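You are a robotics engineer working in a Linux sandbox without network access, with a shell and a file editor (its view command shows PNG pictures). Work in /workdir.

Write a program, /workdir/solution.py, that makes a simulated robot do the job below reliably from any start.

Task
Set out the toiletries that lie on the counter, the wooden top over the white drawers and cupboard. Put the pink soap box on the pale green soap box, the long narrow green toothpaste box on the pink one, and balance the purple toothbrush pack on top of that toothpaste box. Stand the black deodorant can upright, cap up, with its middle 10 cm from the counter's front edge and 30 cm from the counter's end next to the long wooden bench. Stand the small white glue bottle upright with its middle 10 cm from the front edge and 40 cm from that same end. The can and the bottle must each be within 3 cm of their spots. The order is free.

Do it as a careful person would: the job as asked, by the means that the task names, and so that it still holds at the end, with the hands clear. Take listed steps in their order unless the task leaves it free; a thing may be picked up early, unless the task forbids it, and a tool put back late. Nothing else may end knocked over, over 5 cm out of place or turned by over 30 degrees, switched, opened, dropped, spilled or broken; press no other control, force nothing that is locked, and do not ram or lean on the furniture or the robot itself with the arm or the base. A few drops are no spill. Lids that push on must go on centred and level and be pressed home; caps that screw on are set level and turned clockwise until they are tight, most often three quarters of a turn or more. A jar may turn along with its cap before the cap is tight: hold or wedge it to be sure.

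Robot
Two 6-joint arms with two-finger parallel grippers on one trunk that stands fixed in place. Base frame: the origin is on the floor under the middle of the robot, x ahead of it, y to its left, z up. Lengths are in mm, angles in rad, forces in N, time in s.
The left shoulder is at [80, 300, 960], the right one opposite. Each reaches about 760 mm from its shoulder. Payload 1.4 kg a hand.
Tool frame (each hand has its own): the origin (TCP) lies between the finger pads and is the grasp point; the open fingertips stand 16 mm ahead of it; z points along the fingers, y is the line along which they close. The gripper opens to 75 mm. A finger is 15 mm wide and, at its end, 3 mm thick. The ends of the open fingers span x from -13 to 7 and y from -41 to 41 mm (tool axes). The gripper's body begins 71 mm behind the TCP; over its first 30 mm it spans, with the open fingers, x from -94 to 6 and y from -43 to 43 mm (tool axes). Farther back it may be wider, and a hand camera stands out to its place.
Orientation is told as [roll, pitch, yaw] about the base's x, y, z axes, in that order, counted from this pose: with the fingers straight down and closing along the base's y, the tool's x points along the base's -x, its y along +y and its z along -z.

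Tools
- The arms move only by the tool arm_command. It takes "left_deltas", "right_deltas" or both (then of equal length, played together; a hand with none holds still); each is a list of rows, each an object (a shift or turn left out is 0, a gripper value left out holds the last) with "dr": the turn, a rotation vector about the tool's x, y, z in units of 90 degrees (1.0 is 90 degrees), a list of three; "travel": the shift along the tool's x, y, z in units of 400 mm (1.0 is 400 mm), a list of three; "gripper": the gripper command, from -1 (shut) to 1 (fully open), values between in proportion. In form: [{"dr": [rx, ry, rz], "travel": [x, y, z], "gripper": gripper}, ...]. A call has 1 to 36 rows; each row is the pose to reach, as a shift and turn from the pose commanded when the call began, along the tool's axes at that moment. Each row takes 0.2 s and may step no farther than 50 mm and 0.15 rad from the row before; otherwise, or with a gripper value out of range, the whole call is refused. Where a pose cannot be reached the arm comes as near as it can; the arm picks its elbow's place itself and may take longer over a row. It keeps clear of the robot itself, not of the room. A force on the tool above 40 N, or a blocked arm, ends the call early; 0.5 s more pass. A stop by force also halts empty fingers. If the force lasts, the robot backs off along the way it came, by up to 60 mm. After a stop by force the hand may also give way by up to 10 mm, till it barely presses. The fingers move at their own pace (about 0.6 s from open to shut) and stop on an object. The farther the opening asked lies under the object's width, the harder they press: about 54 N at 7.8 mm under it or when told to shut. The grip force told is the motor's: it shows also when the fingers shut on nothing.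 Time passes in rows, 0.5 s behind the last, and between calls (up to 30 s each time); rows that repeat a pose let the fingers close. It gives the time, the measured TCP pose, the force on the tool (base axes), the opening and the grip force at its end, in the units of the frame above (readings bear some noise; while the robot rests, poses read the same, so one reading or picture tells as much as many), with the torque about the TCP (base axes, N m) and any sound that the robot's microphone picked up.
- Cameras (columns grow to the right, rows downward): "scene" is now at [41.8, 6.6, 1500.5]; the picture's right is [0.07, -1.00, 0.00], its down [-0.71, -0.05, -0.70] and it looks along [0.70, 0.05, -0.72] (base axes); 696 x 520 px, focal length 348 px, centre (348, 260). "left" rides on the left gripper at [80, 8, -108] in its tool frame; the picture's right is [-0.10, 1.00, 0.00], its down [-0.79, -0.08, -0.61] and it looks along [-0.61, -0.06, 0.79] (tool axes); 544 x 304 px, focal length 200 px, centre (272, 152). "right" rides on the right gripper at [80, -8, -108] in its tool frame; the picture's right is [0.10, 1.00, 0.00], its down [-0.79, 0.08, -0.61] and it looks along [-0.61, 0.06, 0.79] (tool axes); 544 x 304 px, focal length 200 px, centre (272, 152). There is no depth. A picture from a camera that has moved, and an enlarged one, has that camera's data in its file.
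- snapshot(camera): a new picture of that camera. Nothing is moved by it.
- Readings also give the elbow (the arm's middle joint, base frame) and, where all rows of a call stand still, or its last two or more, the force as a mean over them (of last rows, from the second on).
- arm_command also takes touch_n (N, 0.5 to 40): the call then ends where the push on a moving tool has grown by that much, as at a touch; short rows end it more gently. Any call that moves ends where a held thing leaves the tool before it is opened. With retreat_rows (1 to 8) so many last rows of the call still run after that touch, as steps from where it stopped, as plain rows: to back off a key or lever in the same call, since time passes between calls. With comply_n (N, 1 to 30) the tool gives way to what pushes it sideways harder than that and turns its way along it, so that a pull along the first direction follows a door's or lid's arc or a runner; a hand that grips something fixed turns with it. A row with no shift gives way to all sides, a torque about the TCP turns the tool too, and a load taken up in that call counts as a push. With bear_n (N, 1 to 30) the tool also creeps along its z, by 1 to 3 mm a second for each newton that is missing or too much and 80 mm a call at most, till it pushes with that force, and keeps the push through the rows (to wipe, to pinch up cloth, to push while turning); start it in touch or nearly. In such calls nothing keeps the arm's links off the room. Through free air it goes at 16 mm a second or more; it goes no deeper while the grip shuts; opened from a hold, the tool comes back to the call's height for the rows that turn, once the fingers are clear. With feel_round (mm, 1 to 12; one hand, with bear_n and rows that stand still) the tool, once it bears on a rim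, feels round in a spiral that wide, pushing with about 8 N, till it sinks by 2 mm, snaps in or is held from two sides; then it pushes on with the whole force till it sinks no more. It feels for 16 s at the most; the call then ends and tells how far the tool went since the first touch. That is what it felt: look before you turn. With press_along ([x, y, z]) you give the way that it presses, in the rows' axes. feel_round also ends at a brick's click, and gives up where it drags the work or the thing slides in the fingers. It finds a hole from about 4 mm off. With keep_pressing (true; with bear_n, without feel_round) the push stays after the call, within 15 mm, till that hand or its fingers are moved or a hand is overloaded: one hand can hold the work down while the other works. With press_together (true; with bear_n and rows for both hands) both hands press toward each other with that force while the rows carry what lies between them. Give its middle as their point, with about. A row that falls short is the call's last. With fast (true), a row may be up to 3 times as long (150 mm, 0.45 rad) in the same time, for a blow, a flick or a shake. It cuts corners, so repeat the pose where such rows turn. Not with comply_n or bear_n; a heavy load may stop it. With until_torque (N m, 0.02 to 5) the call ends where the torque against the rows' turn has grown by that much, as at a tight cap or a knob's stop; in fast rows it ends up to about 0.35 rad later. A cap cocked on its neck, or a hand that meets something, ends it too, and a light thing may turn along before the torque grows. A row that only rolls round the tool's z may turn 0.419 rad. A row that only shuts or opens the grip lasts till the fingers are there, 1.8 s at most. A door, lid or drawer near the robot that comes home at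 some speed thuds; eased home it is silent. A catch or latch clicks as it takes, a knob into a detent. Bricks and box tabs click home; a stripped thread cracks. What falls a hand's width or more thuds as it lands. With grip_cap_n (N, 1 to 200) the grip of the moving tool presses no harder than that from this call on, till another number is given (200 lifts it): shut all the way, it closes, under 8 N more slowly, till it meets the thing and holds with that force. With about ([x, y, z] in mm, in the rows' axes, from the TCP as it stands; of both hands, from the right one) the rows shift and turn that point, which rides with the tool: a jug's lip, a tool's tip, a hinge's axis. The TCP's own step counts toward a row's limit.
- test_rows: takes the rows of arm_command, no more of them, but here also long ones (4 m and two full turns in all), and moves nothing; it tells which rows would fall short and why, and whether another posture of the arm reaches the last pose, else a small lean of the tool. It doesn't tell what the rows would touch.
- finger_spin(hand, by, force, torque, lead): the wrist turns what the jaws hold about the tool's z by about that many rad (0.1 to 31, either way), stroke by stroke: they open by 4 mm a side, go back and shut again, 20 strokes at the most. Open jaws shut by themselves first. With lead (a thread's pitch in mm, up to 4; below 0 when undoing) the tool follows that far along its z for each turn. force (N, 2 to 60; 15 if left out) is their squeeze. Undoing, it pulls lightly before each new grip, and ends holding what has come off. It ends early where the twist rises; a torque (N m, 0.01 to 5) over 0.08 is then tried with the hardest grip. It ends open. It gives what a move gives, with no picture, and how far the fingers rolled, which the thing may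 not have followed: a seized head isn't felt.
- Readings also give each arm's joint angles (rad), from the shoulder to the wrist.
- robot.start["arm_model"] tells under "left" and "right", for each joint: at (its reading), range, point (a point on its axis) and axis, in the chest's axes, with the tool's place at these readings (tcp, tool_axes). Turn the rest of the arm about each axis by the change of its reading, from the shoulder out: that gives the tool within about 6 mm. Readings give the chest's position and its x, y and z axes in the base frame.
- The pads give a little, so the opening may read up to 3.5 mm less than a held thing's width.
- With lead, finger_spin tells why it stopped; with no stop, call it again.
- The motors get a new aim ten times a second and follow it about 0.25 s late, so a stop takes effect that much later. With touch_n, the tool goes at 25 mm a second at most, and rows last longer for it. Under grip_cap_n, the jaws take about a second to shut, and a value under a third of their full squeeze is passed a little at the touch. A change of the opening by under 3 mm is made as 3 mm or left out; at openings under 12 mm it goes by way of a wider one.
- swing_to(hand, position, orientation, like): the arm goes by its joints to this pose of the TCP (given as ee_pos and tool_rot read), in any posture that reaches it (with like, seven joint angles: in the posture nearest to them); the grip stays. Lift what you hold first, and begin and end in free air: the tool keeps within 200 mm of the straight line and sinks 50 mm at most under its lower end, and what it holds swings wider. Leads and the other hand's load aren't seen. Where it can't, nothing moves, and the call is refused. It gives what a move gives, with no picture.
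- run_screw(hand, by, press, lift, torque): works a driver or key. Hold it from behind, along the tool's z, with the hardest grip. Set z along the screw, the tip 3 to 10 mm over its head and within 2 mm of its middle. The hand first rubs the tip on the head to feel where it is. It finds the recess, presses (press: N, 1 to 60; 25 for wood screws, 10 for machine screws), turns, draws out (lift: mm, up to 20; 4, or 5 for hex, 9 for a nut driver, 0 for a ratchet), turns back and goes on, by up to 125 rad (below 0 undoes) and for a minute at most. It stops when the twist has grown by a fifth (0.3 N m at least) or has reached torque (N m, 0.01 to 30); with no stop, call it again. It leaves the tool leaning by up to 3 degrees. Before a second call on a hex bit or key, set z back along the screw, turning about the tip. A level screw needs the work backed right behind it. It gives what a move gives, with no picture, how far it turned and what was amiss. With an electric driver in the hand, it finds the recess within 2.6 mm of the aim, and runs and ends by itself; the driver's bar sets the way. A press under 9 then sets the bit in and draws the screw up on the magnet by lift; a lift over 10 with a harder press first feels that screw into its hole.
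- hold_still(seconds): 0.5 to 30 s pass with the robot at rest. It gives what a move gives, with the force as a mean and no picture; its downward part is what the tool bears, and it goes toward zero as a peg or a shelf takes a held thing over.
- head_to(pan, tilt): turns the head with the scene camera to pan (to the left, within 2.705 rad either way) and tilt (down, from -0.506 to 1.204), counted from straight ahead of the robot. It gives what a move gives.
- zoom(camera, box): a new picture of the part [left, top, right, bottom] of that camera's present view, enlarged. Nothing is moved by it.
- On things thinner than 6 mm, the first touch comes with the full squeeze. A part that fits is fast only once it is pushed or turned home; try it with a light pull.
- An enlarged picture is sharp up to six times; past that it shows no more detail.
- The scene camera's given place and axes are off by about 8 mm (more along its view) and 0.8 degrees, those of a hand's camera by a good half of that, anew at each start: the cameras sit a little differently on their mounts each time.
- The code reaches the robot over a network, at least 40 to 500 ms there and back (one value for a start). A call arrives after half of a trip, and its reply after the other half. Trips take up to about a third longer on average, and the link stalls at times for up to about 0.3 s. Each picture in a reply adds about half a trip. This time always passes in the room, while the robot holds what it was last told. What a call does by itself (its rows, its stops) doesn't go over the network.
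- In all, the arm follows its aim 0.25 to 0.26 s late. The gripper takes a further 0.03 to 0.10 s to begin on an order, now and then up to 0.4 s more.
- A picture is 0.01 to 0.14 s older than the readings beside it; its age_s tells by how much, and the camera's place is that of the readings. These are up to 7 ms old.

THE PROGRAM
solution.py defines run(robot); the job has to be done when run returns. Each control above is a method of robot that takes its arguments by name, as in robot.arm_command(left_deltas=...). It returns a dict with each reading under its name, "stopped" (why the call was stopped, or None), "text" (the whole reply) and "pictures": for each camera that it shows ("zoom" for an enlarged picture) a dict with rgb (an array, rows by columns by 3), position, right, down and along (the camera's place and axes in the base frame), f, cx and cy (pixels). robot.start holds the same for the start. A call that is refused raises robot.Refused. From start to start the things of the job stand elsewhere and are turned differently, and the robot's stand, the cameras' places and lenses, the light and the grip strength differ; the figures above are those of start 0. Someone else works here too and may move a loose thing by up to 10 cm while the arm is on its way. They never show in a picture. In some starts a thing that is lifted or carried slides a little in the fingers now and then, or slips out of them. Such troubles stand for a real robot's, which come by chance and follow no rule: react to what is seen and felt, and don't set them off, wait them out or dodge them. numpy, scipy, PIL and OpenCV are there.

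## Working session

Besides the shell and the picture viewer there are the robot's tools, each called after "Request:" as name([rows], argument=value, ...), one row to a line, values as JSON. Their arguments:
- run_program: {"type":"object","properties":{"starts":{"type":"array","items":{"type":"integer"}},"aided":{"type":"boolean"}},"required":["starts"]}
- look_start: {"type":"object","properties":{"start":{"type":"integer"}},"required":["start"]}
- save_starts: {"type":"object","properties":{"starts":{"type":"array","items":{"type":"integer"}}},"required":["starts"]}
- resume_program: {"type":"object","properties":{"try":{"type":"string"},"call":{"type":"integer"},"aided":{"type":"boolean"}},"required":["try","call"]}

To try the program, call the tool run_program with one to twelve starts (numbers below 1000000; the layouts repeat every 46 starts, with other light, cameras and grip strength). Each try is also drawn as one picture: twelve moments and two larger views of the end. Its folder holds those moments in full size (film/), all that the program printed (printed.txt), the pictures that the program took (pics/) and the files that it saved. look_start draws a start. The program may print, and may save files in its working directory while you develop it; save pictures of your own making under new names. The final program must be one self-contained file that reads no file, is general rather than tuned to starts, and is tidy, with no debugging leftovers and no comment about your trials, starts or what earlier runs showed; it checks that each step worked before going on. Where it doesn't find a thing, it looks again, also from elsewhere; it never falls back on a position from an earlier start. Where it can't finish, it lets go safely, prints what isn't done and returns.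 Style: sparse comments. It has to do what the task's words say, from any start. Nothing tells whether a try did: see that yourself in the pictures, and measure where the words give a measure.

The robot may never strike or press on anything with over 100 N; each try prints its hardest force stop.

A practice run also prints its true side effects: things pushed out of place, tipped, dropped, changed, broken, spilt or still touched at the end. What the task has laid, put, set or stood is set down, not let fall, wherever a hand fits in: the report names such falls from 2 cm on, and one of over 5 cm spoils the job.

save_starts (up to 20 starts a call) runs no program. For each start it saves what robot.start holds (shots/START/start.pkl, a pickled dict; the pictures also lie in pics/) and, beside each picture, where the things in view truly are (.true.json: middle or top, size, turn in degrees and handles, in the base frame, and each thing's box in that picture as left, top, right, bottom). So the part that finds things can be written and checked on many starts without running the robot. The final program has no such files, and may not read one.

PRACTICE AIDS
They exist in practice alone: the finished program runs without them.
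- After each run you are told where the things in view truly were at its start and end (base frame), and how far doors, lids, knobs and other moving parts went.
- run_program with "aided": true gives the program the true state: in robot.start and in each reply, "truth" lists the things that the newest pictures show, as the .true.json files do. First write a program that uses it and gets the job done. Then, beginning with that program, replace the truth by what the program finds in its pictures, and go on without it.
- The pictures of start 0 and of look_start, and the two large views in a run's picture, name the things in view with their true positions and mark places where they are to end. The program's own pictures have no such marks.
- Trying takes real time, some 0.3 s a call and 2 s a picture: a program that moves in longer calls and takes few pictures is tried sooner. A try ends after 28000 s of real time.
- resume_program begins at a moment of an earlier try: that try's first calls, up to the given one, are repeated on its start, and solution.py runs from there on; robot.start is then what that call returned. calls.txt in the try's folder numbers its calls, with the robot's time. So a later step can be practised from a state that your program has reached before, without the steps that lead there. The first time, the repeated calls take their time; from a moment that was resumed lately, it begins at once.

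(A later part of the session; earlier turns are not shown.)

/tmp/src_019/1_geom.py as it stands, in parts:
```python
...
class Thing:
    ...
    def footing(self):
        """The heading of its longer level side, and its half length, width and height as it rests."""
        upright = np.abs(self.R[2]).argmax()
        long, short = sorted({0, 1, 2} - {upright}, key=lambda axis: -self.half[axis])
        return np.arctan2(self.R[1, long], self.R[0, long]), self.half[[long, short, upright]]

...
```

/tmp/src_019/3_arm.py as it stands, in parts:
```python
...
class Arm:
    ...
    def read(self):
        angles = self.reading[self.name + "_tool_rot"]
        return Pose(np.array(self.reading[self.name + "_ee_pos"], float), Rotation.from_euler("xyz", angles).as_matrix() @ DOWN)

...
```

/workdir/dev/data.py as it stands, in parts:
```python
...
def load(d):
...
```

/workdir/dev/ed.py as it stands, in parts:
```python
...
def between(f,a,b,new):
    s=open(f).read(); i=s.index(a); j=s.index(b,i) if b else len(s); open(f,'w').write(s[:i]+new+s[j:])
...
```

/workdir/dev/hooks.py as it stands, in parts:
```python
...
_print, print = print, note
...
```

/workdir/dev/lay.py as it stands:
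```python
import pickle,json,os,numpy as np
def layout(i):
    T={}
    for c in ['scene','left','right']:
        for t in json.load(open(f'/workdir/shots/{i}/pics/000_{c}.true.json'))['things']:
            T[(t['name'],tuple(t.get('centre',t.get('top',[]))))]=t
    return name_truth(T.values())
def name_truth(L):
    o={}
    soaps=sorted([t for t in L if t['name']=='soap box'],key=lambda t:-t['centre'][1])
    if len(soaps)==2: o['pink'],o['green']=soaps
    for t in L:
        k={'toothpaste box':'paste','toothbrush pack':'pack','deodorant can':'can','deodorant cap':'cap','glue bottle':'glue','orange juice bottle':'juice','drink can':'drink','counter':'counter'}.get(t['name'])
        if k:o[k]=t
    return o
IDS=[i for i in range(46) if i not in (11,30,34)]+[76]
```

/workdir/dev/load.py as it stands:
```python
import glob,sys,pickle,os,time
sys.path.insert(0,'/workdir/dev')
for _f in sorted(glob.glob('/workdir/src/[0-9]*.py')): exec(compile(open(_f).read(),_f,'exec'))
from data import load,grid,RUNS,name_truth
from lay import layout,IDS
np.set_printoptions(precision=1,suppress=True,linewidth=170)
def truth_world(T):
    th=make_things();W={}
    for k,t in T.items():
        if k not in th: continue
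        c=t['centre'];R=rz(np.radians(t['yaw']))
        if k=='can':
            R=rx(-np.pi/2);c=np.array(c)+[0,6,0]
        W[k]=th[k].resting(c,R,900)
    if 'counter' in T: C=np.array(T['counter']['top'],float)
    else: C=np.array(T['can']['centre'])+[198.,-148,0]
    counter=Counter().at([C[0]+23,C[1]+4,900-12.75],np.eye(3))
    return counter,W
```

```bash
cd /workdir && cat dev/hooks.py dev/lg.py dev/mo.py dev/ed.py; cat runs/019_start107/notes.txt | cut -c1-220 | head -120
```

```text
# ---- dev hooks
import pickle, time, traceback
np.set_printoptions(precision=1, suppress=True, linewidth=200)
LOG = []; HELD = []
T0 = time.time()
NOTES = open('notes.txt', 'w'); BRIEF = []
def note(*a):
    _print(f"[{len(LOG)}]", *a, file=NOTES, flush=True)
    w = str(a[0]).split()[0]
    if w in ('FETCH', 'SHOVE'): BRIEF.append(('' if w == 'FETCH' else '>') + a[1])
    elif w not in ('look', 'held', 'glide', 'grip', 'survey'): BRIEF.append(f'[{len(LOG)}:' + ' '.join(map(str, a)).replace('Trying again: ', '')[:110] + ']')
_print, print = print, note
class Spy:
    def __init__(s, robot):
        s.r = robot; s.start = robot.start; s.Refused = robot.Refused; s.truth = None
    def __getattr__(s, n):
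        def f(**k):
            r = getattr(s.r, n)(**k)
            LOG.append((n, {a: b for a, b in k.items() if 'deltas' not in a}, {a: b for a, b in r.items() if a != 'pictures'}))
            if r.get('pictures'): s.pic = list(r['pictures'].values())[0]
            if r.get('truth'): s.truth = r['truth']
            if r['stopped']: note('STOP', r['stopped'])
            return r
        return f
def draw(view, things, tag, rgb):
    im = rgb.copy()
    for t in things:
        P, n = view.outline(t, [o for o in things if o.name != 'counter'])
        if not len(P): continue
        ok = view.peaks(P, n, 2) @ [0.3, 1, 1, 1, 0.3] > .2
        for u, g in zip(view.project(P), ok): cv2.circle(im, tuple((u * 16).astype(int)), 14, (0, 255, 0) if g else (255, 0, 0), -1, 16, 4)
    cv2.putText(im, f'{len(LOG)} {tag}', (2, 14), 0, .5, (255, 255, 0))
    cv2.imwrite(f'v{len(LOG):03}_{tag}.jpg', im[..., ::-1])
def wrap(cls, name):
    def deco(g):
        f = getattr(cls, name)
        setattr(cls, name, lambda s, *a, **k: g(f, s, *a, **k))
    return deco
@wrap(Job, 'look')
def _(f, s, arm):
    o = arm.offset.copy(); views = []; av = arm.view
    arm.view = lambda: views.append(av()) or views[-1]
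    try: v = f(s, arm)
    finally:
        del arm.view; v = views[0]; d = (arm.offset - o) * [1, 1, 1, 57, 57, 57]
        sup = ' '.join(f'{t.name}:{a:.2f}/{n}' for t in [s.counter] + s.others() for a, n in [v.support(t, s.others())] if n and t.name not in BYSTANDERS)
        note('look', arm.name[0], 'd', d, sup); draw(v, [s.counter] + s.others(), 'look', s.robot.pic['rgb'])
    return v
@wrap(Job, 'find_held')
def _(f, s, arm, v):
    h = arm.held; free = v.free.copy(); f(s, arm, v); v = copy.copy(v); v.free = free
    HELD.append((len(LOG), arm.name, h.name, h.p, h.R, arm.held.p, arm.held.R, tuple(arm.mount), arm.opening(), arm.pose().R))
    note('held', h.name, 'moved', arm.held.p - h.p, np.degrees(turn_of(arm.held.R @ h.R.T)), np.round(v.support(arm.held), 2), 'w', arm.opening()); draw(v, [arm.held], 'held', s.robot.pic['rgb'])
@wrap(Job, 'survey')
def _(f, s):
    old = dict(s.things); views = []; cv = s.counter_view
    s.counter_view = lambda: views.append((cv(), s.robot.pic['rgb'])) or views[-1][0]
    f(s); del s.counter_view; v, rgb = views[0]; draw(v, [s.counter] + s.others(), 'survey', rgb)
    note('survey', ' '.join(f"{n}:{rating(v, t, s.others()):.2f}" + (f"{t.p}" if n not in old else f"{t.p - old[n].p}" if norm(t.p - old[n].p) > 2 else '') for n, t in s.things.items()), 'MISSING' * bool(s.missing()), [t.name for t in s.missing()] or '')
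@wrap(Job, 'fetch')
def _(f, s, name, plan):
    note('FETCH', name, plan.arm.name, f'cost {plan.cost:.1f} tilt {np.degrees(np.arccos(-plan.pick.R[2,2])):.0f} lean {np.degrees(plan.pick.R[2,1]):.0f}', 'q', np.degrees(plan.arm.joints(plan.pick)).astype(int), (s.things[name].pose().inverse() * plan.pick).p); f(s, name, plan)
@wrap(Job, 'shove')
def _(f, s, sh, plan):
    t = sh.thing
    note('SHOVE', t.name, plan.arm.name, 'PRESS' * (sh.normal is None), f'cost {plan.cost:.1f} tilt {np.degrees(np.arccos(-plan.pick.R[2,2])):.0f}', 'at', (sh.contact - t.p) @ t.R, sh.stroke @ t.R, 'from', t.p, f'{np.degrees(t.footing()[0]):.0f}', 'to', sh.outcome.p, f'{np.degrees(sh.outcome.footing()[0]):.0f}'); f(s, sh, plan)
@wrap(Arm, 'glide')
def _(f, s, goal, *a, **k):
    n = len(LOG); D = norm(goal.p - s.pose().p); f(s, goal, *a, **k)
    if s.miss(goal) > 3.5 or len(LOG) > n + 2: note('  glide', round(D), 'x', len(LOG) - n, 'left', goal.p - s.pose().p, 'F', np.array(s.reading[s.name + '_wrist_force']))
@wrap(Arm, 'grip')
def _(f, s, o, **k):
    f(s, o, **k)
    if o == 0: note('  grip', s.opening(), s.reading[s.name + '_gripper_force'])
_run = run
ROUNDS = 20
def run(robot):
    try: _run(Spy(robot))
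    except Exception: traceback.print_exc()
    pickle.dump(LOG, open('log.pkl', 'wb')); pickle.dump(HELD, open('held.pkl', 'wb'))
    _print(*BRIEF, 'real', round(time.time() - T0))
import pickle,sys,numpy as np
d,h,a,b=sys.argv[1],sys.argv[2],int(sys.argv[3]),int(sys.argv[4])
L=pickle.load(open(f'runs/{d}/log.pkl','rb'))
for i in range(a-1,b):
    n,k,r=L[i]
    if n=='arm_command':
        q=np.degrees(r[h+'_joint angles']).round(1)[[0,1,3,4,5,6]]
        print(i+1,r['time_s'],k or '',r[h+'_ee_pos'],np.degrees(r[h+'_tool_rot']).round(1),q,'F',r[h+'_wrist_force'],r[h+'_gripper_width'],[l for l in r['text'].split('\n') if ':' not in l[:22] or 'note' in l[:22] or 'reach' in l])
import sys,cv2,glob,numpy as np
d=sys.argv[1];ims=[]
for k in sys.argv[2:]:
    for f in sorted(glob.glob(f'runs/{d}/v{k}*.jpg')):
        im=cv2.imread(f);ims.append(cv2.resize(im,(680,380)) if im.shape[0]<400 else cv2.resize(im[40:429],(680,380)))
while len(ims)%2: ims.append(ims[0]*0)
cv2.imwrite('/tmp/m.jpg',np.vstack([np.hstack(ims[i:i+2]) for i in range(0,len(ims),2)]),[1,85])
def sub(f,a,b):
    s=open(f).read(); assert a in s,(f,a); open(f,'w').write(s.replace(a,b))
def between(f,a,b,new):
    s=open(f).read(); i=s.index(a); j=s.index(b,i) if b else len(s); open(f,'w').write(s[:i]+new+s[j:])
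G,V,A,P,J=[f'/workdir/src/{n}.py' for n in ('1_geom','2_vision','3_arm','4_plan','5_job')];H='/workdir/dev/hooks.py'
[20] survey green:0.96[ 436.2 -117.6  915.5] can:0.88[479.4 283.7 924.5] pack:0.92[ 683.7 -116.1  907.5] pink:0.82[473.8  51.1 915.5] paste:0.85[ 481.7 -248.1  917. ] glue:0.84[585.4 185.6 954. ] juice:0.57[ 591.5  456.8
[20] FETCH can left cost 9.1 tilt 39 lean 9 q [ 6 28 82 66 38 99] [-4.4  0.6 -5.6]
[25] look l d [10.5 -1.3  5.6 -0.9 -1.  -1.1] counter:1.00/70 green:0.98/18 can:1.00/49 pack:1.00/3 pink:0.92/34 paste:0.95/19 glue:0.94/32
[28] look l d [-0.1 -2.  -1.  -0.1  0.1 -0.4] counter:1.00/68 green:0.98/17 can:1.00/64 pink:0.87/27 paste:0.95/19 glue:0.96/23
[30] look l d [-0.2  1.4 -0.4 -0.1  0.1  0.4] counter:1.00/62 green:0.90/15 can:1.00/63 pink:1.00/12 paste:1.00/16 glue:0.95/16
[31]   grip 47.6 35.8
[32]   glide 60 x 1 left [2.5 0.9 3. ] F [-0.1 -1.4 -3.5]
[33] held can moved [-0.   0.1 -0.9] [ 0.2 -0.1  0.2] [ 1. 54.] w 47.6
[36] held can moved [ 0.   0.1 -0.3] [-0.1 -0.1 -0.1] [ 1. 54.] w 47.6
[36] look l d [-4.6  6.2 -8.9 -0.6  0.6  0.4] counter:1.00/30 glue:0.79/24
[39]   glide 21 x 3 left [-1.3  1.2  2.4] F [ 2.3  0.6 -2.6]
[40] held can moved [ 0.   0.  -0.1] [-0.  0. -0.] [ 1. 54.] w 47.6
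[40] look l d [ 0.6  0.3 -0.3  0.1 -0.1  0. ] counter:1.00/30 glue:0.88/25
[41]   glide 16 x 1 left [-1.5 -1.4 -7.1] F [ 1.6 -1.8  4.3]
[42]   glide 7 x 1 left [-2.1 -0.  -6.9] F [ 0.4 -0.7  4.7]
[43]   glide 7 x 1 left [-1.2 -1.8 -6.4] F [-2.1  0.9  5.1]
[45]   glide 60 x 1 left [ 0.4 -2.1  7. ] F [-0.3  0.8 -1.7]
[50] survey juice:0.54 can:0.94[ 4.5 -1.4  0. ] drink:0.57 glue:0.81 paste:0.83 green:0.95 pink:0.82 pack:0.86  
[50] FETCH glue left cost 0.9 tilt 46 lean 0 q [-17  29  81  26 -20 -19] [-3.6  0.5 -6.6]
[54] look l d [ 3.7 -4.4  4.2  1.3  1.2 -1.9] counter:1.00/65 can:1.00/28 glue:0.94/56 pink:0.98/23 pack:1.00/18
[56] look l d [-0.4 -2.3  0.1 -0.  -0.  -0.3] counter:1.00/58 can:1.00/26 glue:0.96/62 pink:0.98/26 pack:0.93/14
[59]   glide 39 x 3 left [-1.2 -1.   0.7] F [ 4.9 -2.1 -0.8]
[60] look l d [-0.5  0.7 -0.3  0.   0.3 -0. ] counter:1.00/53 glue:0.96/55 pack:1.00/9
[61]   grip 30.5 13.1
[62]   glide 60 x 1 left [2.  1.4 8.2] F [-3.7  1.9 -4.7]
[63] held glue moved [ 0.2 -0.4  0.2] [ 0.1  0.4 -0.2] [ 0.9 38. ] w 30.4
[65] held glue moved [ 0.1  0.  -0.1] [-0.   0.2 -0. ] [ 0.9 38. ] w 30.4
[65] look l d [-0.4  1.5 -0.8 -1.   0.4  1.3] counter:0.90/65 can:1.00/34
[68]   glide 30 x 3 left [1.9 1.1 1.7] F [-6.9  4.7 -3.3]
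[69] held glue moved [-0.7 -0.1  0.4] [-0.1  0.3 -0.1] [ 0.9 37. ] w 30.4
[69] look l d [ 0.4  0.4  0.2  0.1 -0.1  0.1] counter:0.91/85 can:1.00/27
[70]   glide 17 x 1 left [-2.7  1.  -2.2] F [ 3.2 -1.9  4.6]
[75] survey juice:0.53 can:0.94 drink:0.57 glue:0.90 paste:0.84 green:0.92 pink:0.83 pack:0.86  
[75] SHOVE pack right  cost 2.7 tilt 37 at [ 73.2 -13.    0. ] [-33.9 112.6   0. ] from [ 683.3 -116.8  907.5] 152 to [ 676.2 -180.3  907.5] -165
[76]   grip 0.6 0.0
[80] look r d [ 2.6 -1.3 -1.7 -0.3  0.6 -3. ] counter:1.00/55 pink:0.84/95 pack:0.01/33
[80] Trying again: the toothbrush pack is not where it was seen
[85] survey juice:0.55 can:0.94 drink:0.58 glue:0.89 paste:0.82 green:0.94 pink:0.82 pack:0.91[64.3 69.   0. ]  
[85] SHOVE pack left PRESS cost 5.7 tilt 49 at [82.6  0.   0. ] [  7.7 159.8   0. ] from [747.6 -47.8 907.5] 153 to [ 667.6 -186.4  907.5] 153
[86]   grip 0.0 0.1
[90] look l d [-2.6  1.8 -0.6  1.1 -1.2 -0.9] counter:1.00/30 pack:1.00/29
[93]   glide 38 x 3 left [-0.5  0.1  1.6] F [ 3.4 -0.7 -1.7]
[94] look l d [-0.9 -0.5 -1.2  0.2  0.2 -0. ] counter:1.00/33 pack:1.00/32
[97]   glide 9 x 1 left [-2.4  2.4 -8.1] F [ 3.  -0.8  1.7]
[100]   glide 45 x 1 left [2.1 0.4 3.4] F [-4.3  3.4 -1.2]
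[105] survey juice:0.53 can:0.93 drink:0.58 glue:0.83 paste:0.83 green:0.94 pink:0.82 pack:0.87[ 80.2 137.1   0. ]  
[105] SHOVE pack right PRESS cost 5.9 tilt 46 at [82.6  0.   0. ] [  8.6 159.8   0. ] from [747.8 -49.3 907.5] 153 to [ 667.8 -187.9  907.5] 153
[106]   grip 0.6 0.1
[110] look r d [-1.2  0.7 -0.7  0.7  0.1 -0.2] counter:1.00/38 pack:1.00/22
[113]   glide 31 x 3 left [0.7 0.7 6.9] F [ 6.   2.  -1.4]
[114] look r d [ 0.1 -2.1 -0.3  0.   0.1 -0.1] counter:1.00/38 pack:0.95/22
[117]   glide 8 x 3 left [ 1.5 -0.5 -1.2] F [-7.8 -3.3 -2.8]
[118] look r d [ 0.4 -0.3  0.2  0.  -0.1 -0. ] counter:1.00/37 pack:0.97/23
[121]   glide 30 x 3 left [-0.1 -1.  -1.1] F [2.9 1.1 0.6]
[122]   glide 9 x 1 left [-2.6 -1.8 -7.5] F [6.3 1.7 2.3]
[125]   glide 45 x 1 left [ 1.9 -1.   2.9] F [-0.4  0.2 -2.2]
[129] survey juice:0.54 can:0.93 drink:0.57 glue:0.90 paste:0.83 green:0.92 pink:0.81 pack:0.90[ 79.8 138.5   0. ]  
[129] SHOVE pack right PRESS cost 5.9 tilt 48 at [82.6 -0.   0. ] [  8.9 159.8   0. ] from [747.6 -49.3 907.5] 153 to [ 667.6 -187.9  907.5] 153
[130]   grip 0.6 0.1
[134] look r d [-0.2  1.8 -0.1 -0.1  0.2  0.2] counter:1.00/43 pack:0.96/24
[137]   glide 33 x 3 left [0.9 0.7 9.5] F [6.4 2.9 0.3]
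[138] look r d [ 0.2 -1.9 -0.3  0.1  0.1 -0. ] counter:1.00/39 pack:1.00/21
[140] look r d [ 0.3 -0.   0.1  0.   0.  -0. ] counter:1.00/39 pack:1.00/24
[143]   glide 28 x 3 left [ 0.5 -0.7 -0.6] F [-0.9 -0.4  1.3]
[144]   glide 9 x 1 left [-4.1 -1.8 -7.1] F [-2.6 -1.5  1.7]
[146]   glide 160 x 2 left [1.1 3.2 1. ] F [ 8.1  1.9 -1. ]
[151] survey juice:0.53 can:0.93 drink:0.56 glue:0.90 paste:0.84 green:0.95 pink:0.83 pack:0.90[ 79.1 136.6   0. ]  
[151] SHOVE pack right  cost 4.7 tilt 56 at [ 35.4 -13.    0. ] [-25.6 115.9   0. ] from [746.7 -51.3 907.5] 154 to [ 729.9 -149.   907.5] -174
[152]   grip 0.6 0.1
[156] look r d [ 3.1 -3.2  2.9  0.2 -1.3  0.2] counter:1.00/27 pack:1.00/35
[158] look r d [-0.2  1.2 -1.1  0.1 -0.1  0.1] counter:1.00/28 pack:1.00/40
[161]   glide 26 x 3 left [-2.8  0.8 -7.1] F [6.7 4.3 1.7]
[164]   glide 45 x 1 left [ 3.5  2.2 16.6] F [-0.8 -1.  -2.7]
[169] survey juice:0.53 can:0.93 drink:0.58 glue:0.90 paste:0.83 green:0.94 pink:0.81 pack:0.91[10.2  6.5  0. ]  
[169] FETCH pink left cost 5.1 tilt 45 lean 0 q [-36  18 103  15 -18 -18] [5.6 0.  6.8]
[174] look l d [ 2.3 -0.9  1.4  0.2  0.5  0.1] counter:0.96/99 glue:0.89/51 paste:0.95/43 green:0.97/86 pink:0.86/72 pack:0.97/13
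[176] look l d [-0.7 -1.7  0.8  0.1  0.  -0.3] counter:0.95/113 glue:0.93/33 paste:0.98/38 green:0.99/89 pink:0.86/75 pack:0.95/12
[178] look l d [ 0.4  0.1 -0.4  0.1  0.  -0. ] counter:0.87/136 glue:0.81/6 paste:1.00/28 green:1.00/65 pink:0.89/64 pack:1.00/1
[179]   grip 63.1 18.0
[180]   glide 60 x 1 left [ 5.2 -2.1 11.7] F [-0.4  0.1 -2.9]
[181] held pink moved [-0.3 -0.3  0.3] [-0.2  0.7 -0.1] [ 0.9 60. ] w 63.1
[183] held pink moved [-0.1  0.1 -0.3] [-0.1 -0.7 -0.1] [ 1. 61.] w 63.1
[183] look l d [-3.   1.  -1.3  0.2 -0.8  0.5] counter:1.00/46 paste:1.00/2 green:1.00/50 pack:1.00/30
[186]   glide 29 x 3 left [ 0.7 -0.3 -0.1] F [ 1.4 -0.9  2.4]
[187] held pink moved [-0.1  0.  -0.1] [-0.  -0.1 -0. ] [ 0.9 61. ] w 63.1
[187] look l d [-1.8 -0.3 -0.4 -0.  -0.1 -0.3] counter:1.00/40 green:1.00/67 pack:1.00/28
[188]   glide 18 x 1 left [-2.3  0.8 -2.2] F [ 0.  -1.8  3.5]
[194] survey juice:0.54 can:0.93 drink:0.57 glue:0.90 pink:0.91 paste:0.83 green:0.88 pack:0.91  
[194] FETCH paste right cost 8.4 tilt 33 lean 0 q [13 19 96 40 24 43] [ 0.3 -0.   6.2]
[198] look r d [-1.2  1.2  2.6 -0.7 -0.3 -0.3] counter:1.00/87 pink:0.97/56 paste:0.99/63 pack:1.00/24
[201]   glide 26 x 3 left [ 1.4 -0.8  2.4] F [ 1.  -0.3 -1.2]
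[202] look r d [-0.3 -0.3 -0.9 -0.   0.2  0.1] counter:1.00/94 pink:1.00/74 paste:0.96/82 green:0.92/7 pack:1.00/20
[205] look r d [-0.3  0.5  0.1  0.  -0.1  0. ] counter:0.99/81 pink:0.93/64 paste:0.81/96 green:0.89/22 pack:1.00/3
[206]   grip 38.8 17.2
[207]   glide 60 x 1 left [ 1.6 -0.8  6. ] F [-0.3 -0.3 -2.6]
[208] held paste moved [-0.4 -0.1  1.6] [ 0.  -0.9  0.1] [ 1. 81.] w 38.8
[211] held paste moved [0.  0.1 0.1] [ 0.1  0.1 -0. ] [ 1. 81.] w 38.8
[211] look r d [-2.4  1.7 -0.9 -1.9  2.2 -0. ] counter:0.98/34 can:1.00/5 glue:0.88/4 pink:0.95/36 green:1.00/10 pack:1.00/12
[214] held paste moved [ 0.1  0.  -0. ] [-0.   0.1 -0.1] [ 1. 81.] w 38.8
[214] look r d [-1.1  0.6 -0.2  0.1  0.2  0.4] counter:1.00/34 can:1.00/4 glue:0.77/9 pink:0.92/40 green:0.77/27 pack:0.97/15
[215]   glide 19 x 1 left [-0.1 -1.6 -3.2] F [6.  1.4 4.2]
[220] survey juice:0.53 paste:0.93 can:0.93 drink:0.59 glue:0.90 pink:0.74 green:0.86 pack:0.91  
[220] FETCH pack right cost 8.8 tilt 49 lean 0 q [13 56 46 26  1  2] [-47.2   0.   12.3]
[225] look r d [ 3.2 -0.2 -0.6  2.6 -0.6 -0.4] counter:1.00/85 pack:0.98/46
[227] look r d [ 0.4 -1.3 -0.4 -0.   0.  -0.3] counter:1.00/80 pack:0.90/49
[230] look r d [ 0.1  1.  -1.1 -0.1  0.1  0.2] counter:0.99/74 pack:0.97/43
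[233]   grip 19.6 12.7
[234]   glide 60 x 1 left [ 0.9 -2.3  9.3] F [7.2 1.9 0.5]
[235] held pack moved [-0.5 -4.9  0.9] [ 0.1 -0.2 -0.1] [ 1. 39.] w 19.6
[238] held pack moved [-0.1 -0.5  0.3] [-0.1  0.1  0.6] [ 1. 39.] w 19.6
[238] look r d [-4.2  2.5  1.4 -2.5  1.   0.5] counter:0.98/47 paste:1.00/30 can:0.96/3 pink:0.95/30 green:1.00/12
[240] held pack moved [-0.1 -0.   0.1] [-0.  -0.1  0. ] [ 1. 39.] w 19.6
[240] look r d [-0.2 -0.4 -0.8  0.1  0.1  0.1] counter:0.98/52 paste:0.86/25 can:1.00/5 pink:0.85/32 green:0.95/28
[246] survey juice:0.53 pack:0.86 paste:0.88[ 2.  -0.6  0. ] can:0.94 drink:0.59 glue:0.90 pink:0.72 green:0.89  
[246] All toiletries are set out.
```

```bash
cd /workdir && cat dev/s1.py; ls runs | tail -30
```

```text
exec(open('/workdir/dev/load.py').read())
class Sim(Job):
    def __init__(s,i,seed):
        class R: start={};Refused=KeyboardInterrupt
        super().__init__(R);s.log=[];s.rng=np.random.default_rng(seed)
        s.counter,s.things=truth_world(layout(i));c=s.counter
        for k,d in (('juice',(-88,330)),('drink',(-128,430)),('can',(-198,154)),('glue',(-80,100))):
            if k not in s.things: s.things[k]=s.models[k].resting(c.p[:2]-[23,4]+d,rx(-np.pi/2) if k=='can' else np.eye(3),900)
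        for a in s.arms: a.P=a.tool(a.parked);a.pose=lambda a=a:a.P;a.width=None;a.opening=lambda a=a:a.width or 75
        if seed:
            k=s.rng.choice(['pink','paste','pack','can','glue']);t=s.things[k]
            for _ in range(100):
                a=s.rng.uniform(0,7);u=t.at(t.p+s.rng.uniform(60,100)*rz(a)[:,0],t.R)
                if c.from_middle(u.p)<.9 and gap(u.placed(u.skin()),0.,solids_of(s.others(k)))>8 and min(norm(u.p-b.base) for b in s.arms)<780: s.things[k]=u;s.log.append('~'+k);break
    def survey(s): pass
    def withdraw(s,arm):
        if not arm.held: arm.route(arm.parked,s.solids());arm.P=arm.tool(arm.parked)
    def fetch(s,name,plan):
        a=plan.arm;t=s.things[name];a.width=opening_for(t);a.route(a.joints(backed_off(plan.pick)),s.solids());a.width=grip_width(t)
        a.held=squared(t.at(*(plan.pick.inverse()*s.things.pop(name))));a.P=backed_off(plan.pick)
        s.log.append(f'{name}:{a.name[0]}{plan.cost:.0f}'+(f't{np.degrees(np.arccos(-plan.pick.R[2,2])):.0f}o{abs(a.held.pose().inverse().p[0]):.0f}' if name=='pack' else ''))
    def set_down(s,arm,goals,base):
        g=plan_place(arm,goals,solids_of(s.others()))
        if g is None: s.log.append('NOPLACE');return False
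        p=g*arm.held.pose().inverse();arm.route(arm.joints(p.shifted(UP*45)),s.solids())
        t=s.things[arm.held.name]=arm.held.at(*g);arm.held=None;arm.P=backed_off(p);arm.width=opening_for(t)
        if not s.done(t.name): s.log.append('ASIDE')
        elif base is not s.counter: s.log[-1]+=f'a{np.degrees(np.arccos(min(1,abs(t.R[:,0]@base.R[:,0])))):.0f}'
        return True
    def shove(s,sh,plan):
        a=plan.arm;name=sh.thing.name;t=s.things[name];a.width=1e-6;a.route(a.joints(backed_off(plan.pick)),s.solids())
        room=min(a.clearance(plan.pick.shifted(sh.stroke*k),solids_of(s.others(name)),0) for k in (0,.5,1))
        u=sh.outcome;ang=turn_of(u.R@t.R.T)[2];s.things[name]=t.at(t.p+(u.p-t.p)*s.rng.uniform(.8,1.1),rz(ang*s.rng.uniform(.75,1.2))@t.R);d=unit(sh.stroke)@t.R
        s.log.append(f'{"PRESS" if sh.normal is None else "SHOVE"}-{name}{plan.cost:.0f}/{norm(sh.stroke):.0f}{"L" if abs(d[0])>.7 else ""}/{np.degrees(abs(ang)):.0f}');a.P=plan.goal.shifted(UP*45)
def one(a):
    s=Sim(*a);t0=time.time();import io,contextlib;f=io.StringIO()
    try:
        with contextlib.redirect_stdout(f): s.work()
    except GiveUp as e: s.log.append('GIVEUP '+str(s.undone()))
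    return f'{a} '+' '.join(s.log)+' '+' '.join(set(f.getvalue().replace('Trying again:','!').split('\n')))+f' {time.time()-t0:.0f}s'
if __name__=='__main__':
    from multiprocessing import Pool
    seeds=eval(sys.argv[1]);ids=eval(sys.argv[2]) if len(sys.argv)>2 else IDS
    with Pool(2) as P: print('\n'.join(P.map(one,[(i,k and k*100+i) for k in seeds for i in ids],1)))
016_start4
016_start8
017_start1
017_start2
017_start22
017_start4
018_start100
018_start101
018_start102
018_start104
018_start105
018_start106
018_start2
018_start22
018_start95
018_start97
018_start98
018_start99
019_start101
019_start104
019_start107
019_start108
019_start109
019_start110
019_start111
019_start112
019_start113
019_start115
019_start2
019_start22
```

```bash
cd /workdir && python dev/lg.py 019_start107 left 91 100; python dev/lg.py 019_start107 right 119 125;  python dev/lg.py 019_start107 right 141 147; python dev/lg.py 019_start107 right 157 164; for s in 110 111; do grep -E "SHOVE|survey" runs/019_start$s/notes.txt | sed -E 's/survey.*(pack:[0-9.]*(\[[^]]*\])?).*/survey \1/' | cut -c1-200; done
```

```text
91 172.5  [640.6, 9.5, 943.4] [-47.8  -7.2  53.4] [21.2 52.3 54.3 25.6 83.4 74.3] F [-8.1, 3.2, -0.9] 0.0 ["left joints allow a turn about the tool's z of: [3.316, -0.698]"]
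92 173.5  [643.6, 9.5, 947.1] [-48.1  -7.   53.5] [21.  52.9 52.5 26.5 83.1 74.5] F [-6.9, 3.1, -1.7] 0.0 ["left joints allow a turn about the tool's z of: [3.316, -0.698]"]
93 174.5  [643.2, 8.5, 948.2] [-48.3  -7.   53.3] [21.1 52.8 52.5 26.4 82.9 74.4] F [3.4, -0.7, -1.7] 0.0 ["left joints allow a turn about the tool's z of: [3.316, -0.698]"]
95 176.4  [661.7, -2.7, 935.2] [-48.6  -7.   53.4] [21.4 60.9 40.4 30.1 83.2 74.7] F [-10.4, 5.4, -1.6] 0.0 ["left joints allow a turn about the tool's z of: [0.349, -0.698]"]
96 177.4  [662.0, -3.9, 931.5] [-48.9  -7.1  53.8] [21.6 60.6 42.1 28.3 83.7 75.1] F [7.4, -2.7, 1.0] 0.0 ["left joints allow a turn about the tool's z of: [0.524, -0.698]"]
97 178.8  [664.4, -6.3, 930.6] [-50.4  -7.5  53.9] [21.8 60.1 44.4 25.  83.7 75.1] F [3.0, -0.8, 1.7] 0.0 ["left joints allow a turn about the tool's z of: [0.698, -0.698]"]
98 182.1  [619.9, -79.4, 921.3] [-49.3  -7.4  53.7] [30.5 58.2 49.4 22.6 90.4 80.6] F [6.3, -3.4, 0.8] 0.0 ["left joints allow a turn about the tool's z of: [0.873, -0.524]"]
99 185.1  [582.0, -146.1, 930.7] [-50.1  -7.5  53.7] [38.4 60.  44.4 25.4 96.4 85.6] F [-4.9, 4.2, -1.0] 0.0 ["left joints allow a turn about the tool's z of: [0.524, -0.524]"]
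100 187.3  [582.9, -141.3, 972.3] [-49.7  -7.4  53.8] [38.  61.2 32.3 36.7 96.2 85.5] F [-4.3, 3.4, -1.2] 0.0 ["left joints allow a turn about the tool's z of: [0.175, -0.524]"]
119 227.5  [662.3, -13.4, 938.7] [ 45.3 -14.4 -55.1] [22.  59.8 39.2 33.9 90.7 70.8] F [-11.2, -5.5, -2.5] 0.6 ["right joints allow a turn about the tool's z of: [0.698, -0.349]"]
120 228.5  [663.9, -15.0, 936.2] [ 44.7 -14.1 -55. ] [21.8 61.1 37.  35.5 90.5 70.8] F [-2.5, -0.5, 0.5] 0.6 ["right joints allow a turn about the tool's z of: [0.698, -0.349]"]
121 229.5  [662.7, -13.5, 933.7] [ 44.5 -13.8 -55.1] [22.  61.1 37.5 35.3 90.5 71.2] F [2.9, 1.1, 0.6] 0.6 ["right joints allow a turn about the tool's z of: [0.698, -0.349]"]
122 230.9  [665.3, -11.7, 932.2] [ 46.  -13.9 -55.6] [22.  60.2 40.5 31.7 90.5 71.5] F [6.3, 1.7, 2.3] 0.4 ["right joints allow a turn about the tool's z of: [0.698, -0.524]"]
123 234.2  [620.2, -84.3, 921.9] [ 44.5 -13.4 -55. ] [16.1 41.3 76.1 16.6 85.9 67.3] F [0.3, 0.0, -0.2] 0.6 ["right joints allow a turn about the tool's z of: [0.873, -3.316]"]
124 237.2  [584.4, -152.2, 931.6] [ 46.  -13.7 -55.7] [ 8.9 29.  94.6  9.5 80.8 62.7] F [6.2, 1.9, 0.8] 0.6 ["right joints allow a turn about the tool's z of: [0.873, -3.142]"]
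125 239.4  [585.5, -146.0, 973.7] [ 45.7 -13.6 -55.7] [ 9.7 27.2 87.4 18.8 81.4 63.4] F [-0.4, 0.2, -2.2] 0.6 ["right joints allow a turn about the tool's z of: [0.873, -3.142]"]
141 273.2  [661.1, -14.1, 937.0] [ 46.5 -16.9 -50.2] [21.4 58.3 43.3 29.6 87.8 65.4] F [-15.1, -7.1, -1.4] 0.6 ["right joints allow a turn about the tool's z of: [0.873, -0.524]"]
142 274.3  [662.7, -17.0, 936.3] [ 46.5 -16.8 -50.4] [21.1 58.5 43.2 29.6 87.7 65.3] F [-1.6, -0.3, 0.7] 0.6 ["right joints allow a turn about the tool's z of: [0.873, -0.524]"]
143 275.3  [661.6, -14.7, 933.4] [ 46.2 -16.8 -50.1] [21.4 58.7 43.2 29.6 87.8 65.3] F [-0.9, -0.4, 1.3] 0.6 ["right joints allow a turn about the tool's z of: [0.873, -0.698]"]
144 276.7  [665.7, -12.9, 931.5] [ 47.5 -17.3 -50.5] [21.4 59.  44.  27.3 87.8 65.3] F [-2.6, -1.5, 1.7] 0.4 ["right joints allow a turn about the tool's z of: [0.873, -0.698]"]
145 279.9  [622.7, -87.0, 918.1] [ 46.2 -16.7 -50.4] [15.2 41.5 77.6 12.8 83.3 61.4] F [9.8, 3.4, -1.3] 0.6 ["right joints allow a turn about the tool's z of: [0.873, -3.142]"]
146 282.9  [584.6, -154.7, 930.5] [ 47.2 -17.2 -50.3] [ 7.9 29.3 95.2  7.1 77.6 56.3] F [8.1, 1.9, -1.0] 0.6 ["right joints allow a turn about the tool's z of: [1.047, -3.142]"]
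147 285.1  [585.8, -151.2, 974.2] [ 46.9 -17.  -50.1] [ 8.3 27.2 87.9 16.9 77.8 56.5] F [-2.1, -0.2, -3.8] 0.6 ["right joints allow a turn about the tool's z of: [1.047, -3.142]"]
157 314.2  [685.1, -10.5, 935.2] [ 54.5 -14.8 -85.7] [ 28.   59.5  45.8  24.  117.6  92.8] F [-14.6, -8.0, -1.2] 0.6 ["right joints allow a turn about the tool's z of: [0.349, -0.524]"]
159 316.1  [708.4, -11.0, 926.7] [ 55.2 -14.3 -85.8] [ 26.8  68.7  30.6  28.9 116.5  92.1] F [-9.7, -3.9, -0.2] 0.4 ["right joints allow a turn about the tool's z of: [0.349, 0.0]"]
160 317.1  [707.9, -9.0, 926.9] [ 54.9 -14.3 -86. ] [ 27.1  69.7  28.3  30.5 116.8  92.5] F [-0.3, -0.1, 2.1] 0.4 ["right joints allow a turn about the tool's z of: [0.349, 0.0]"]
161 318.3  [709.3, -12.1, 927.2] [ 55.2 -14.6 -86.1] [ 26.8  69.2  29.5  29.5 116.9  92. ] F [6.7, 4.3, 1.7] 0.3 ["right joints allow a turn about the tool's z of: [0.349, -0.175]"]
162 321.1  [695.0, -75.0, 927.8] [ 55.4 -14.7 -86.1] [ 21.5  52.5  61.8  12.1 112.7  88.3] F [6.8, 3.6, 1.0] 0.4 ["right joints allow a turn about the tool's z of: [0.524, -1.571]"]
163 323.8  [679.4, -136.3, 929.1] [ 55.4 -14.6 -85.8] [ 15.6  43.6  77.9   3.7 107.6  84.5] F [8.0, 3.0, 1.3] 0.3 ["right joints allow a turn about the tool's z of: [0.524, -3.491]"]
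164 326.0  [677.3, -132.7, 957.5] [ 52.5 -15.5 -85.2] [ 16.1  43.   70.1  15.1 108.4  84.7] F [-0.8, -1.0, -2.7] 0.6 ["right joints allow a turn about the tool's z of: [0.524, -3.491]"]
[20] survey pack:0.86[ 766.9 -270.2  907.5]
[55] survey pack:0.86
[81] survey pack:0.86
[109] survey pack:0.85
[140] survey pack:0.86
[140] SHOVE pack right PRESS cost 4.6 tilt 45 at [-82.6  -0.    0. ] [-155.5   37.6    0. ] from [ 767.1 -270.5  907.5] 44 to [ 628.5 -350.5  907.5] 44
[156] survey pack:0.86[138.7  80.3   0. ]
[156] SHOVE pack right PRESS cost 4.8 tilt 46 at [-82.6  -0.    0. ] [-155.5   37.6    0. ] from [ 767.2 -270.2  907.5] 44 to [ 628.7 -350.2  907.5] 44
[173] survey pack:0.86[138.6  80.    0. ]
[173] SHOVE pack right PRESS cost 4.7 tilt 44 at [-82.6   0.    0. ] [-155.5   37.6    0. ] from [ 767.3 -270.2  907.5] 44 to [ 628.7 -350.2  907.5] 44
[188] survey pack:0.86[142.5  79.5   0. ]
[188] SHOVE pack right PRESS cost 4.8 tilt 44 at [-82.6   0.    0. ] [-155.1   39.4    0. ] from [ 771.2 -270.8  907.5] 44 to [ 632.7 -350.8  907.5] 44
[204] survey pack:0.86[141.5  79.4   0. ]
[204] SHOVE pack right PRESS cost 4.9 tilt 48 at [-82.6   0.    0. ] [-154.7   40.8    0. ] from [ 774.2 -271.4  907.5] 45 to [ 635.6 -351.4  907.5] 45
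[219] survey pack:0.86[71.8 41.9  0. ]
[253] survey pack:0.89
[20] survey pack:0.87[ 618.7 -164.7  907.5]
[50] survey pack:0.87
[74] survey pack:0.87
[74] SHOVE pack right PRESS cost 4.2 tilt 32 at [0. 0. 0.] [144.   69.7   0. ] from [ 618.9 -164.7  907.5] 94 to [538.9 -26.1 907.5] 94
[96] survey pack:0.87[  80.5 -134.7    0. ]
[96] SHOVE pack right PRESS cost 4.4 tilt 33 at [0. 0. 0.] [143.9  69.9   0. ] from [ 619.4 -160.8  907.5] 94 to [539.4 -22.3 907.5] 94
[114] survey pack:0.86[  62.6 -103.6    0. ]
[114] SHOVE pack right PRESS cost 4.6 tilt 37 at [82.6  0.   0. ] [61.6 91.1  0. ] from [ 602.  -125.9  907.5] 94 to [506.8 -70.9 907.5] 94
[135] survey pack:0.87[ 96. -52.   0.]
[135] SHOVE pack left  cost 3.0 tilt 43 at [ 73.2 -13.    0. ] [-13.3  78.3   0. ] from [ 602.8 -122.9  907.5] 94 to [ 561.8 -136.5  907.5] 123
[155] survey pack:0.86[-7.4 -0.6  0. ]
[184] survey pack:0.86
[209] survey pack:0.86
[246] survey pack:0.91[3.6 0.3 0. ]
```

```bash
cd /workdir && cp -r src /tmp/src_020 && cat dev/load.py && export OMP_NUM_THREADS=1 OPENBLAS_NUM_THREADS=1 && python - <<'E'
exec(open('/workdir/dev/ed.py').read())
between(P,"    for along, bearing, distance in product((-0.7, 0, 0.7)","    for contact, normal, motions in options","")
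E
time timeout 560 python dev/s1.py '[0]'
```

```text
import glob,sys,pickle,os,time
sys.path.insert(0,'/workdir/dev')
for _f in sorted(glob.glob('/workdir/src/[0-9]*.py')): exec(compile(open(_f).read(),_f,'exec'))
from data import load,grid,RUNS,name_truth
from lay import layout,IDS
np.set_printoptions(precision=1,suppress=True,linewidth=170)
def truth_world(T):
    th=make_things();W={}
    for k,t in T.items():
        if k not in th: continue
        c=t['centre'];R=rz(np.radians(t['yaw']))
        if k=='can':
            R=rx(-np.pi/2);c=np.array(c)+[0,6,0]
        W[k]=th[k].resting(c,R,900)
    if 'counter' in T: C=np.array(T['counter']['top'],float)
    else: C=np.array(T['can']['centre'])+[198.,-148,0]
    counter=Counter().at([C[0]+23,C[1]+4,900-12.75],np.eye(3))
    return counter,W
(0, 0) can:l7 glue:l2 SHOVE-pack2/118/43 pink:l5a0 paste:r7a22 pack:r7t46o4a0  17s
(1, 0) can:l7 glue:l2 SHOVE-pack3/79/29 pink:l6a0 paste:r10a15 pack:r9t49o1a0  14s
(2, 0) can:l7 glue:l1 pink:r4a0 paste:r5a0 SHOVE-pack6/119/32 pack:r7t45o9a0  15s
(3, 0) can:l8 glue:l3 SHOVE-pack4/45/16 SHOVE-pack4/45/16 pink:r6a8 paste:r6a0 pack:r11t50o33a7  14s
(4, 0) can:l12 glue:l4 SHOVE-paste1/80/46 pink:r7a0 paste:r6a0 GIVEUP ['pack']  42s
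(5, 0) can:l6 glue:l3 pink:r7a15 SHOVE-pack4/118/43 pack:l14t49o38 ASIDE paste:r13a7 pack:r7t47o3a0  12s
(6, 0) can:l4 glue:l1 SHOVE-pack3/118/43 pink:l5a0 paste:r8a30 pack:r8t49o2a0  16s
(7, 0) can:l6 glue:l2 SHOVE-pack3/80/21 pink:r5a0 paste:r5a0 pack:r6t45o14a0  12s
(8, 0) can:l6 glue:l3 SHOVE-paste3/46/26 SHOVE-pack6/79/29 pink:r6a0 paste:r11a8 pack:r8t49o6a0  16s
(9, 0) can:l8 glue:l2 SHOVE-pink1/50/39 SHOVE-pack3/80/0 pink:r5a0 paste:r9a0 pack:r10t50o22a8  12s
(10, 0) can:l11 glue:l1 SHOVE-pack8/160/0 pink:r5a0 paste:r5a0 pack:r9t49o44a0  10s
(12, 0) can:l9 glue:l3 pink:r10a0 paste:r5a0 SHOVE-pack3/118/43 pack:r6t42o0a0  15s
(13, 0) can:l4 glue:l1 pink:r6a0 paste:r7a0 pack:r6t48o2a0  6s
(14, 0) can:l8 glue:l3 pink:r5a0 paste:r7a0 pack:l11t49o64a0  6s
(15, 0) can:l7 glue:l1 SHOVE-pack3/118/43 pink:l5a0 paste:r8a23 pack:r7t48o0a0  15s
(16, 0) can:l10 glue:l7 pink:r5a0 paste:r7a0 pack:r6t42o7a0  9s
(17, 0) can:l9 glue:l3 pink:r6a0 paste:r6a0 pack:r12t50o56a0  7s
(18, 0) can:l10 glue:l2 pink:r5a0 paste:r8a0 SHOVE-pack4/45/16 pack:r10t50o68a0  14s
(19, 0) can:l6 glue:l2 SHOVE-pack3/79/29 pink:r7a15 paste:r6a7 pack:r10t45o42a0  14s
(20, 0) can:l9 glue:l1 SHOVE-pack4/118/43 pink:l6a0 paste:r5a0 pack:r7t46o8a0  12s
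(21, 0) can:l5 glue:l2 pink:r5a0 paste:r7a0 pack:r6t48o28a0  6s
(22, 0) can:l7 glue:l2 SHOVE-paste2/80/46 pink:l8a15 paste:r5a0 SHOVE-pack7/118/43 pack:r9t49o48a0  28s
(23, 0) can:l6 glue:l1 SHOVE-pack3/160/0 pink:l6a0 paste:r8a23 pack:r7t49o2a0  14s
(24, 0) can:l12 glue:l2 SHOVE-pack4/45/16 pink:l5a0 paste:r8a23 pack:r16t49o69a8  8s
(25, 0) can:l5 glue:l2 pink:r4a0 paste:r5a0 pack:r7t48o22a0  6s
(26, 0) can:l7 glue:l3 SHOVE-pack4/157/42 pink:r5a0 paste:r10a0 pack:r6t48o3a0  12s
(27, 0) can:l6 glue:l2 pink:l6a0 paste:r7a15 pack:r7t49o2a0  6s
(28, 0) can:l7 glue:l2 pink:r8a0 paste:r6a0 pack:r8t49o43a0  5s
(29, 0) can:l8 glue:l3 pink:r7a15 paste:r6a8 pack:r10t49o23a8  7s
(31, 0) can:l7 glue:l4 SHOVE-pack5/119/32 pink:r5a0 paste:r5a0 pack:r7t49o27a0  11s
(32, 0) can:l4 glue:l5 SHOVE-pack3/118/43 pink:r5a0 paste:r5a0 pack:r6t49o6a0  11s
(33, 0) can:l9 glue:l1 SHOVE-pack3/118/43 pink:l6a0 paste:r8a0 pack:r7t47o1a0  12s
(35, 0) can:l7 glue:l2 SHOVE-pack3/79/29 pink:l9a38 pack:r14t49o6 ASIDE paste:r5a0 pack:r6t47o6a0  12s
(36, 0) can:l6 glue:l1 SHOVE-pack3/80/21 pink:r5a0 paste:r8a0 pack:r7t49o1a0  10s
(37, 0) can:l7 glue:l2 SHOVE-pack8/79/29 pink:r4a0 paste:r5a0 SHOVE-pack3/80/0 pack:r6t49o10a0  11s
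(38, 0) can:l8 glue:l8 pink:l12a38 paste:r5a0 pack:r9t49o43a0  5s
(39, 0) can:l12 glue:l2 SHOVE-pack5/160L/0 SHOVE-pack6/79/29 pink:l9a45 paste:r7a15 pack:l13t49o55a23  13s
(40, 0) can:l6 glue:l3 pink:r6a0 paste:r6a0 pack:r8t49o29a0  7s
(41, 0) can:l8 glue:l2 pink:r7a15 paste:r6a8 pack:r8t49o12a0  5s
(42, 0) can:l7 glue:l3 SHOVE-paste8/80/46 SHOVE-pack3/118/43 pink:r5a0 paste:r12a8 pack:r7t49o10a0  6s
(43, 0) can:l9 glue:l1 SHOVE-paste1/46/26 SHOVE-pack4/80/21 SHOVE-pack2/45/16 pink:l11a38 paste:r9a15 pack:r9t49o45a0  10s
(44, 0) can:l8 glue:l1 pink:r6a0 paste:r5a0 pack:r10t48o38a0  6s
(45, 0) can:l5 glue:l1 SHOVE-paste2/160L/0 SHOVE-pack2/79/29 pink:r6a0 paste:r8a0 pack:r9t49o4a8  9s
(76, 0) can:l10 glue:l4 SHOVE-pack4/79/29 pink:l5a0 paste:r5a0 pack:r8t49o9a0  6s
real	4m13.336s
user	8m15.039s
sys	0m3.265s
```

```bash
cd /workdir && ls shots/4/pics runs/017_start4 | head -40; python - <<'E'
exec(open('/workdir/dev/load.py').read())
for i in (4,18):
    c,W=truth_world(layout(i))
    print(i,c.p)
    for k,t in W.items(): print(' ',k,t.p,np.degrees(t.footing()[0]).round())
E
grep -E "SHOVE|FETCH|survey" runs/017_start4/notes.txt | sed -E 's/survey.*(pack:[0-9.]*(\[[^]]*\])?).*/survey \1/' | cut -c1-200
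```

```text
runs/017_start4:
calls.txt
film
film.png
log.pkl
pics
printed.txt
solution.py
v020_survey.jpg
v023_look.jpg
v027_look.jpg
v034_survey.jpg
v037_look.jpg
v040_look.jpg
v042_survey.jpg
v045_look.jpg
v048_look.jpg
v052_look.jpg
v055_held.jpg
v057_held.jpg
v057_look.jpg
v060_held.jpg
v060_look.jpg
v065_survey.jpg
v069_look.jpg
v072_look.jpg
v076_look.jpg
v079_held.jpg
v081_held.jpg
v081_look.jpg
v084_held.jpg
v084_look.jpg
v089_survey.jpg
v093_look.jpg
v096_look.jpg
v099_look.jpg
v102_look.jpg
v105_held.jpg
v107_held.jpg
v107_look.jpg
4 [791.  134.  887.2]
  pink [530.   -7.  915.5] 84.0
  green [ 574.  -119.   915.5] 10.0
  paste [ 615. -285.  917.] 109.0
  pack [ 832.  -212.   907.5] 59.0
  can [570.  284.  924.5] 90.0
  glue [694. 297. 954.] 61.0
  juice [ 680.   460.  1018.5] -100.0
  drink [640.  560.  957.5] -100.0
18 [791.   34.  887.2]
  pink [ 534.  -109.   915.5] 159.0
  green [ 549.  -217.   915.5] 10.0
  paste [ 604. -371.  917.] -117.0
  pack [ 768.  -273.   907.5] 44.0
  can [570.  184.  924.5] 90.0
  glue [672.  50. 954.] 155.0
  drink [640.  460.  957.5] -100.0
  juice [ 680.   360.  1018.5] -100.0grep: runs/017_start4/notes.txt: No such file or directory
```

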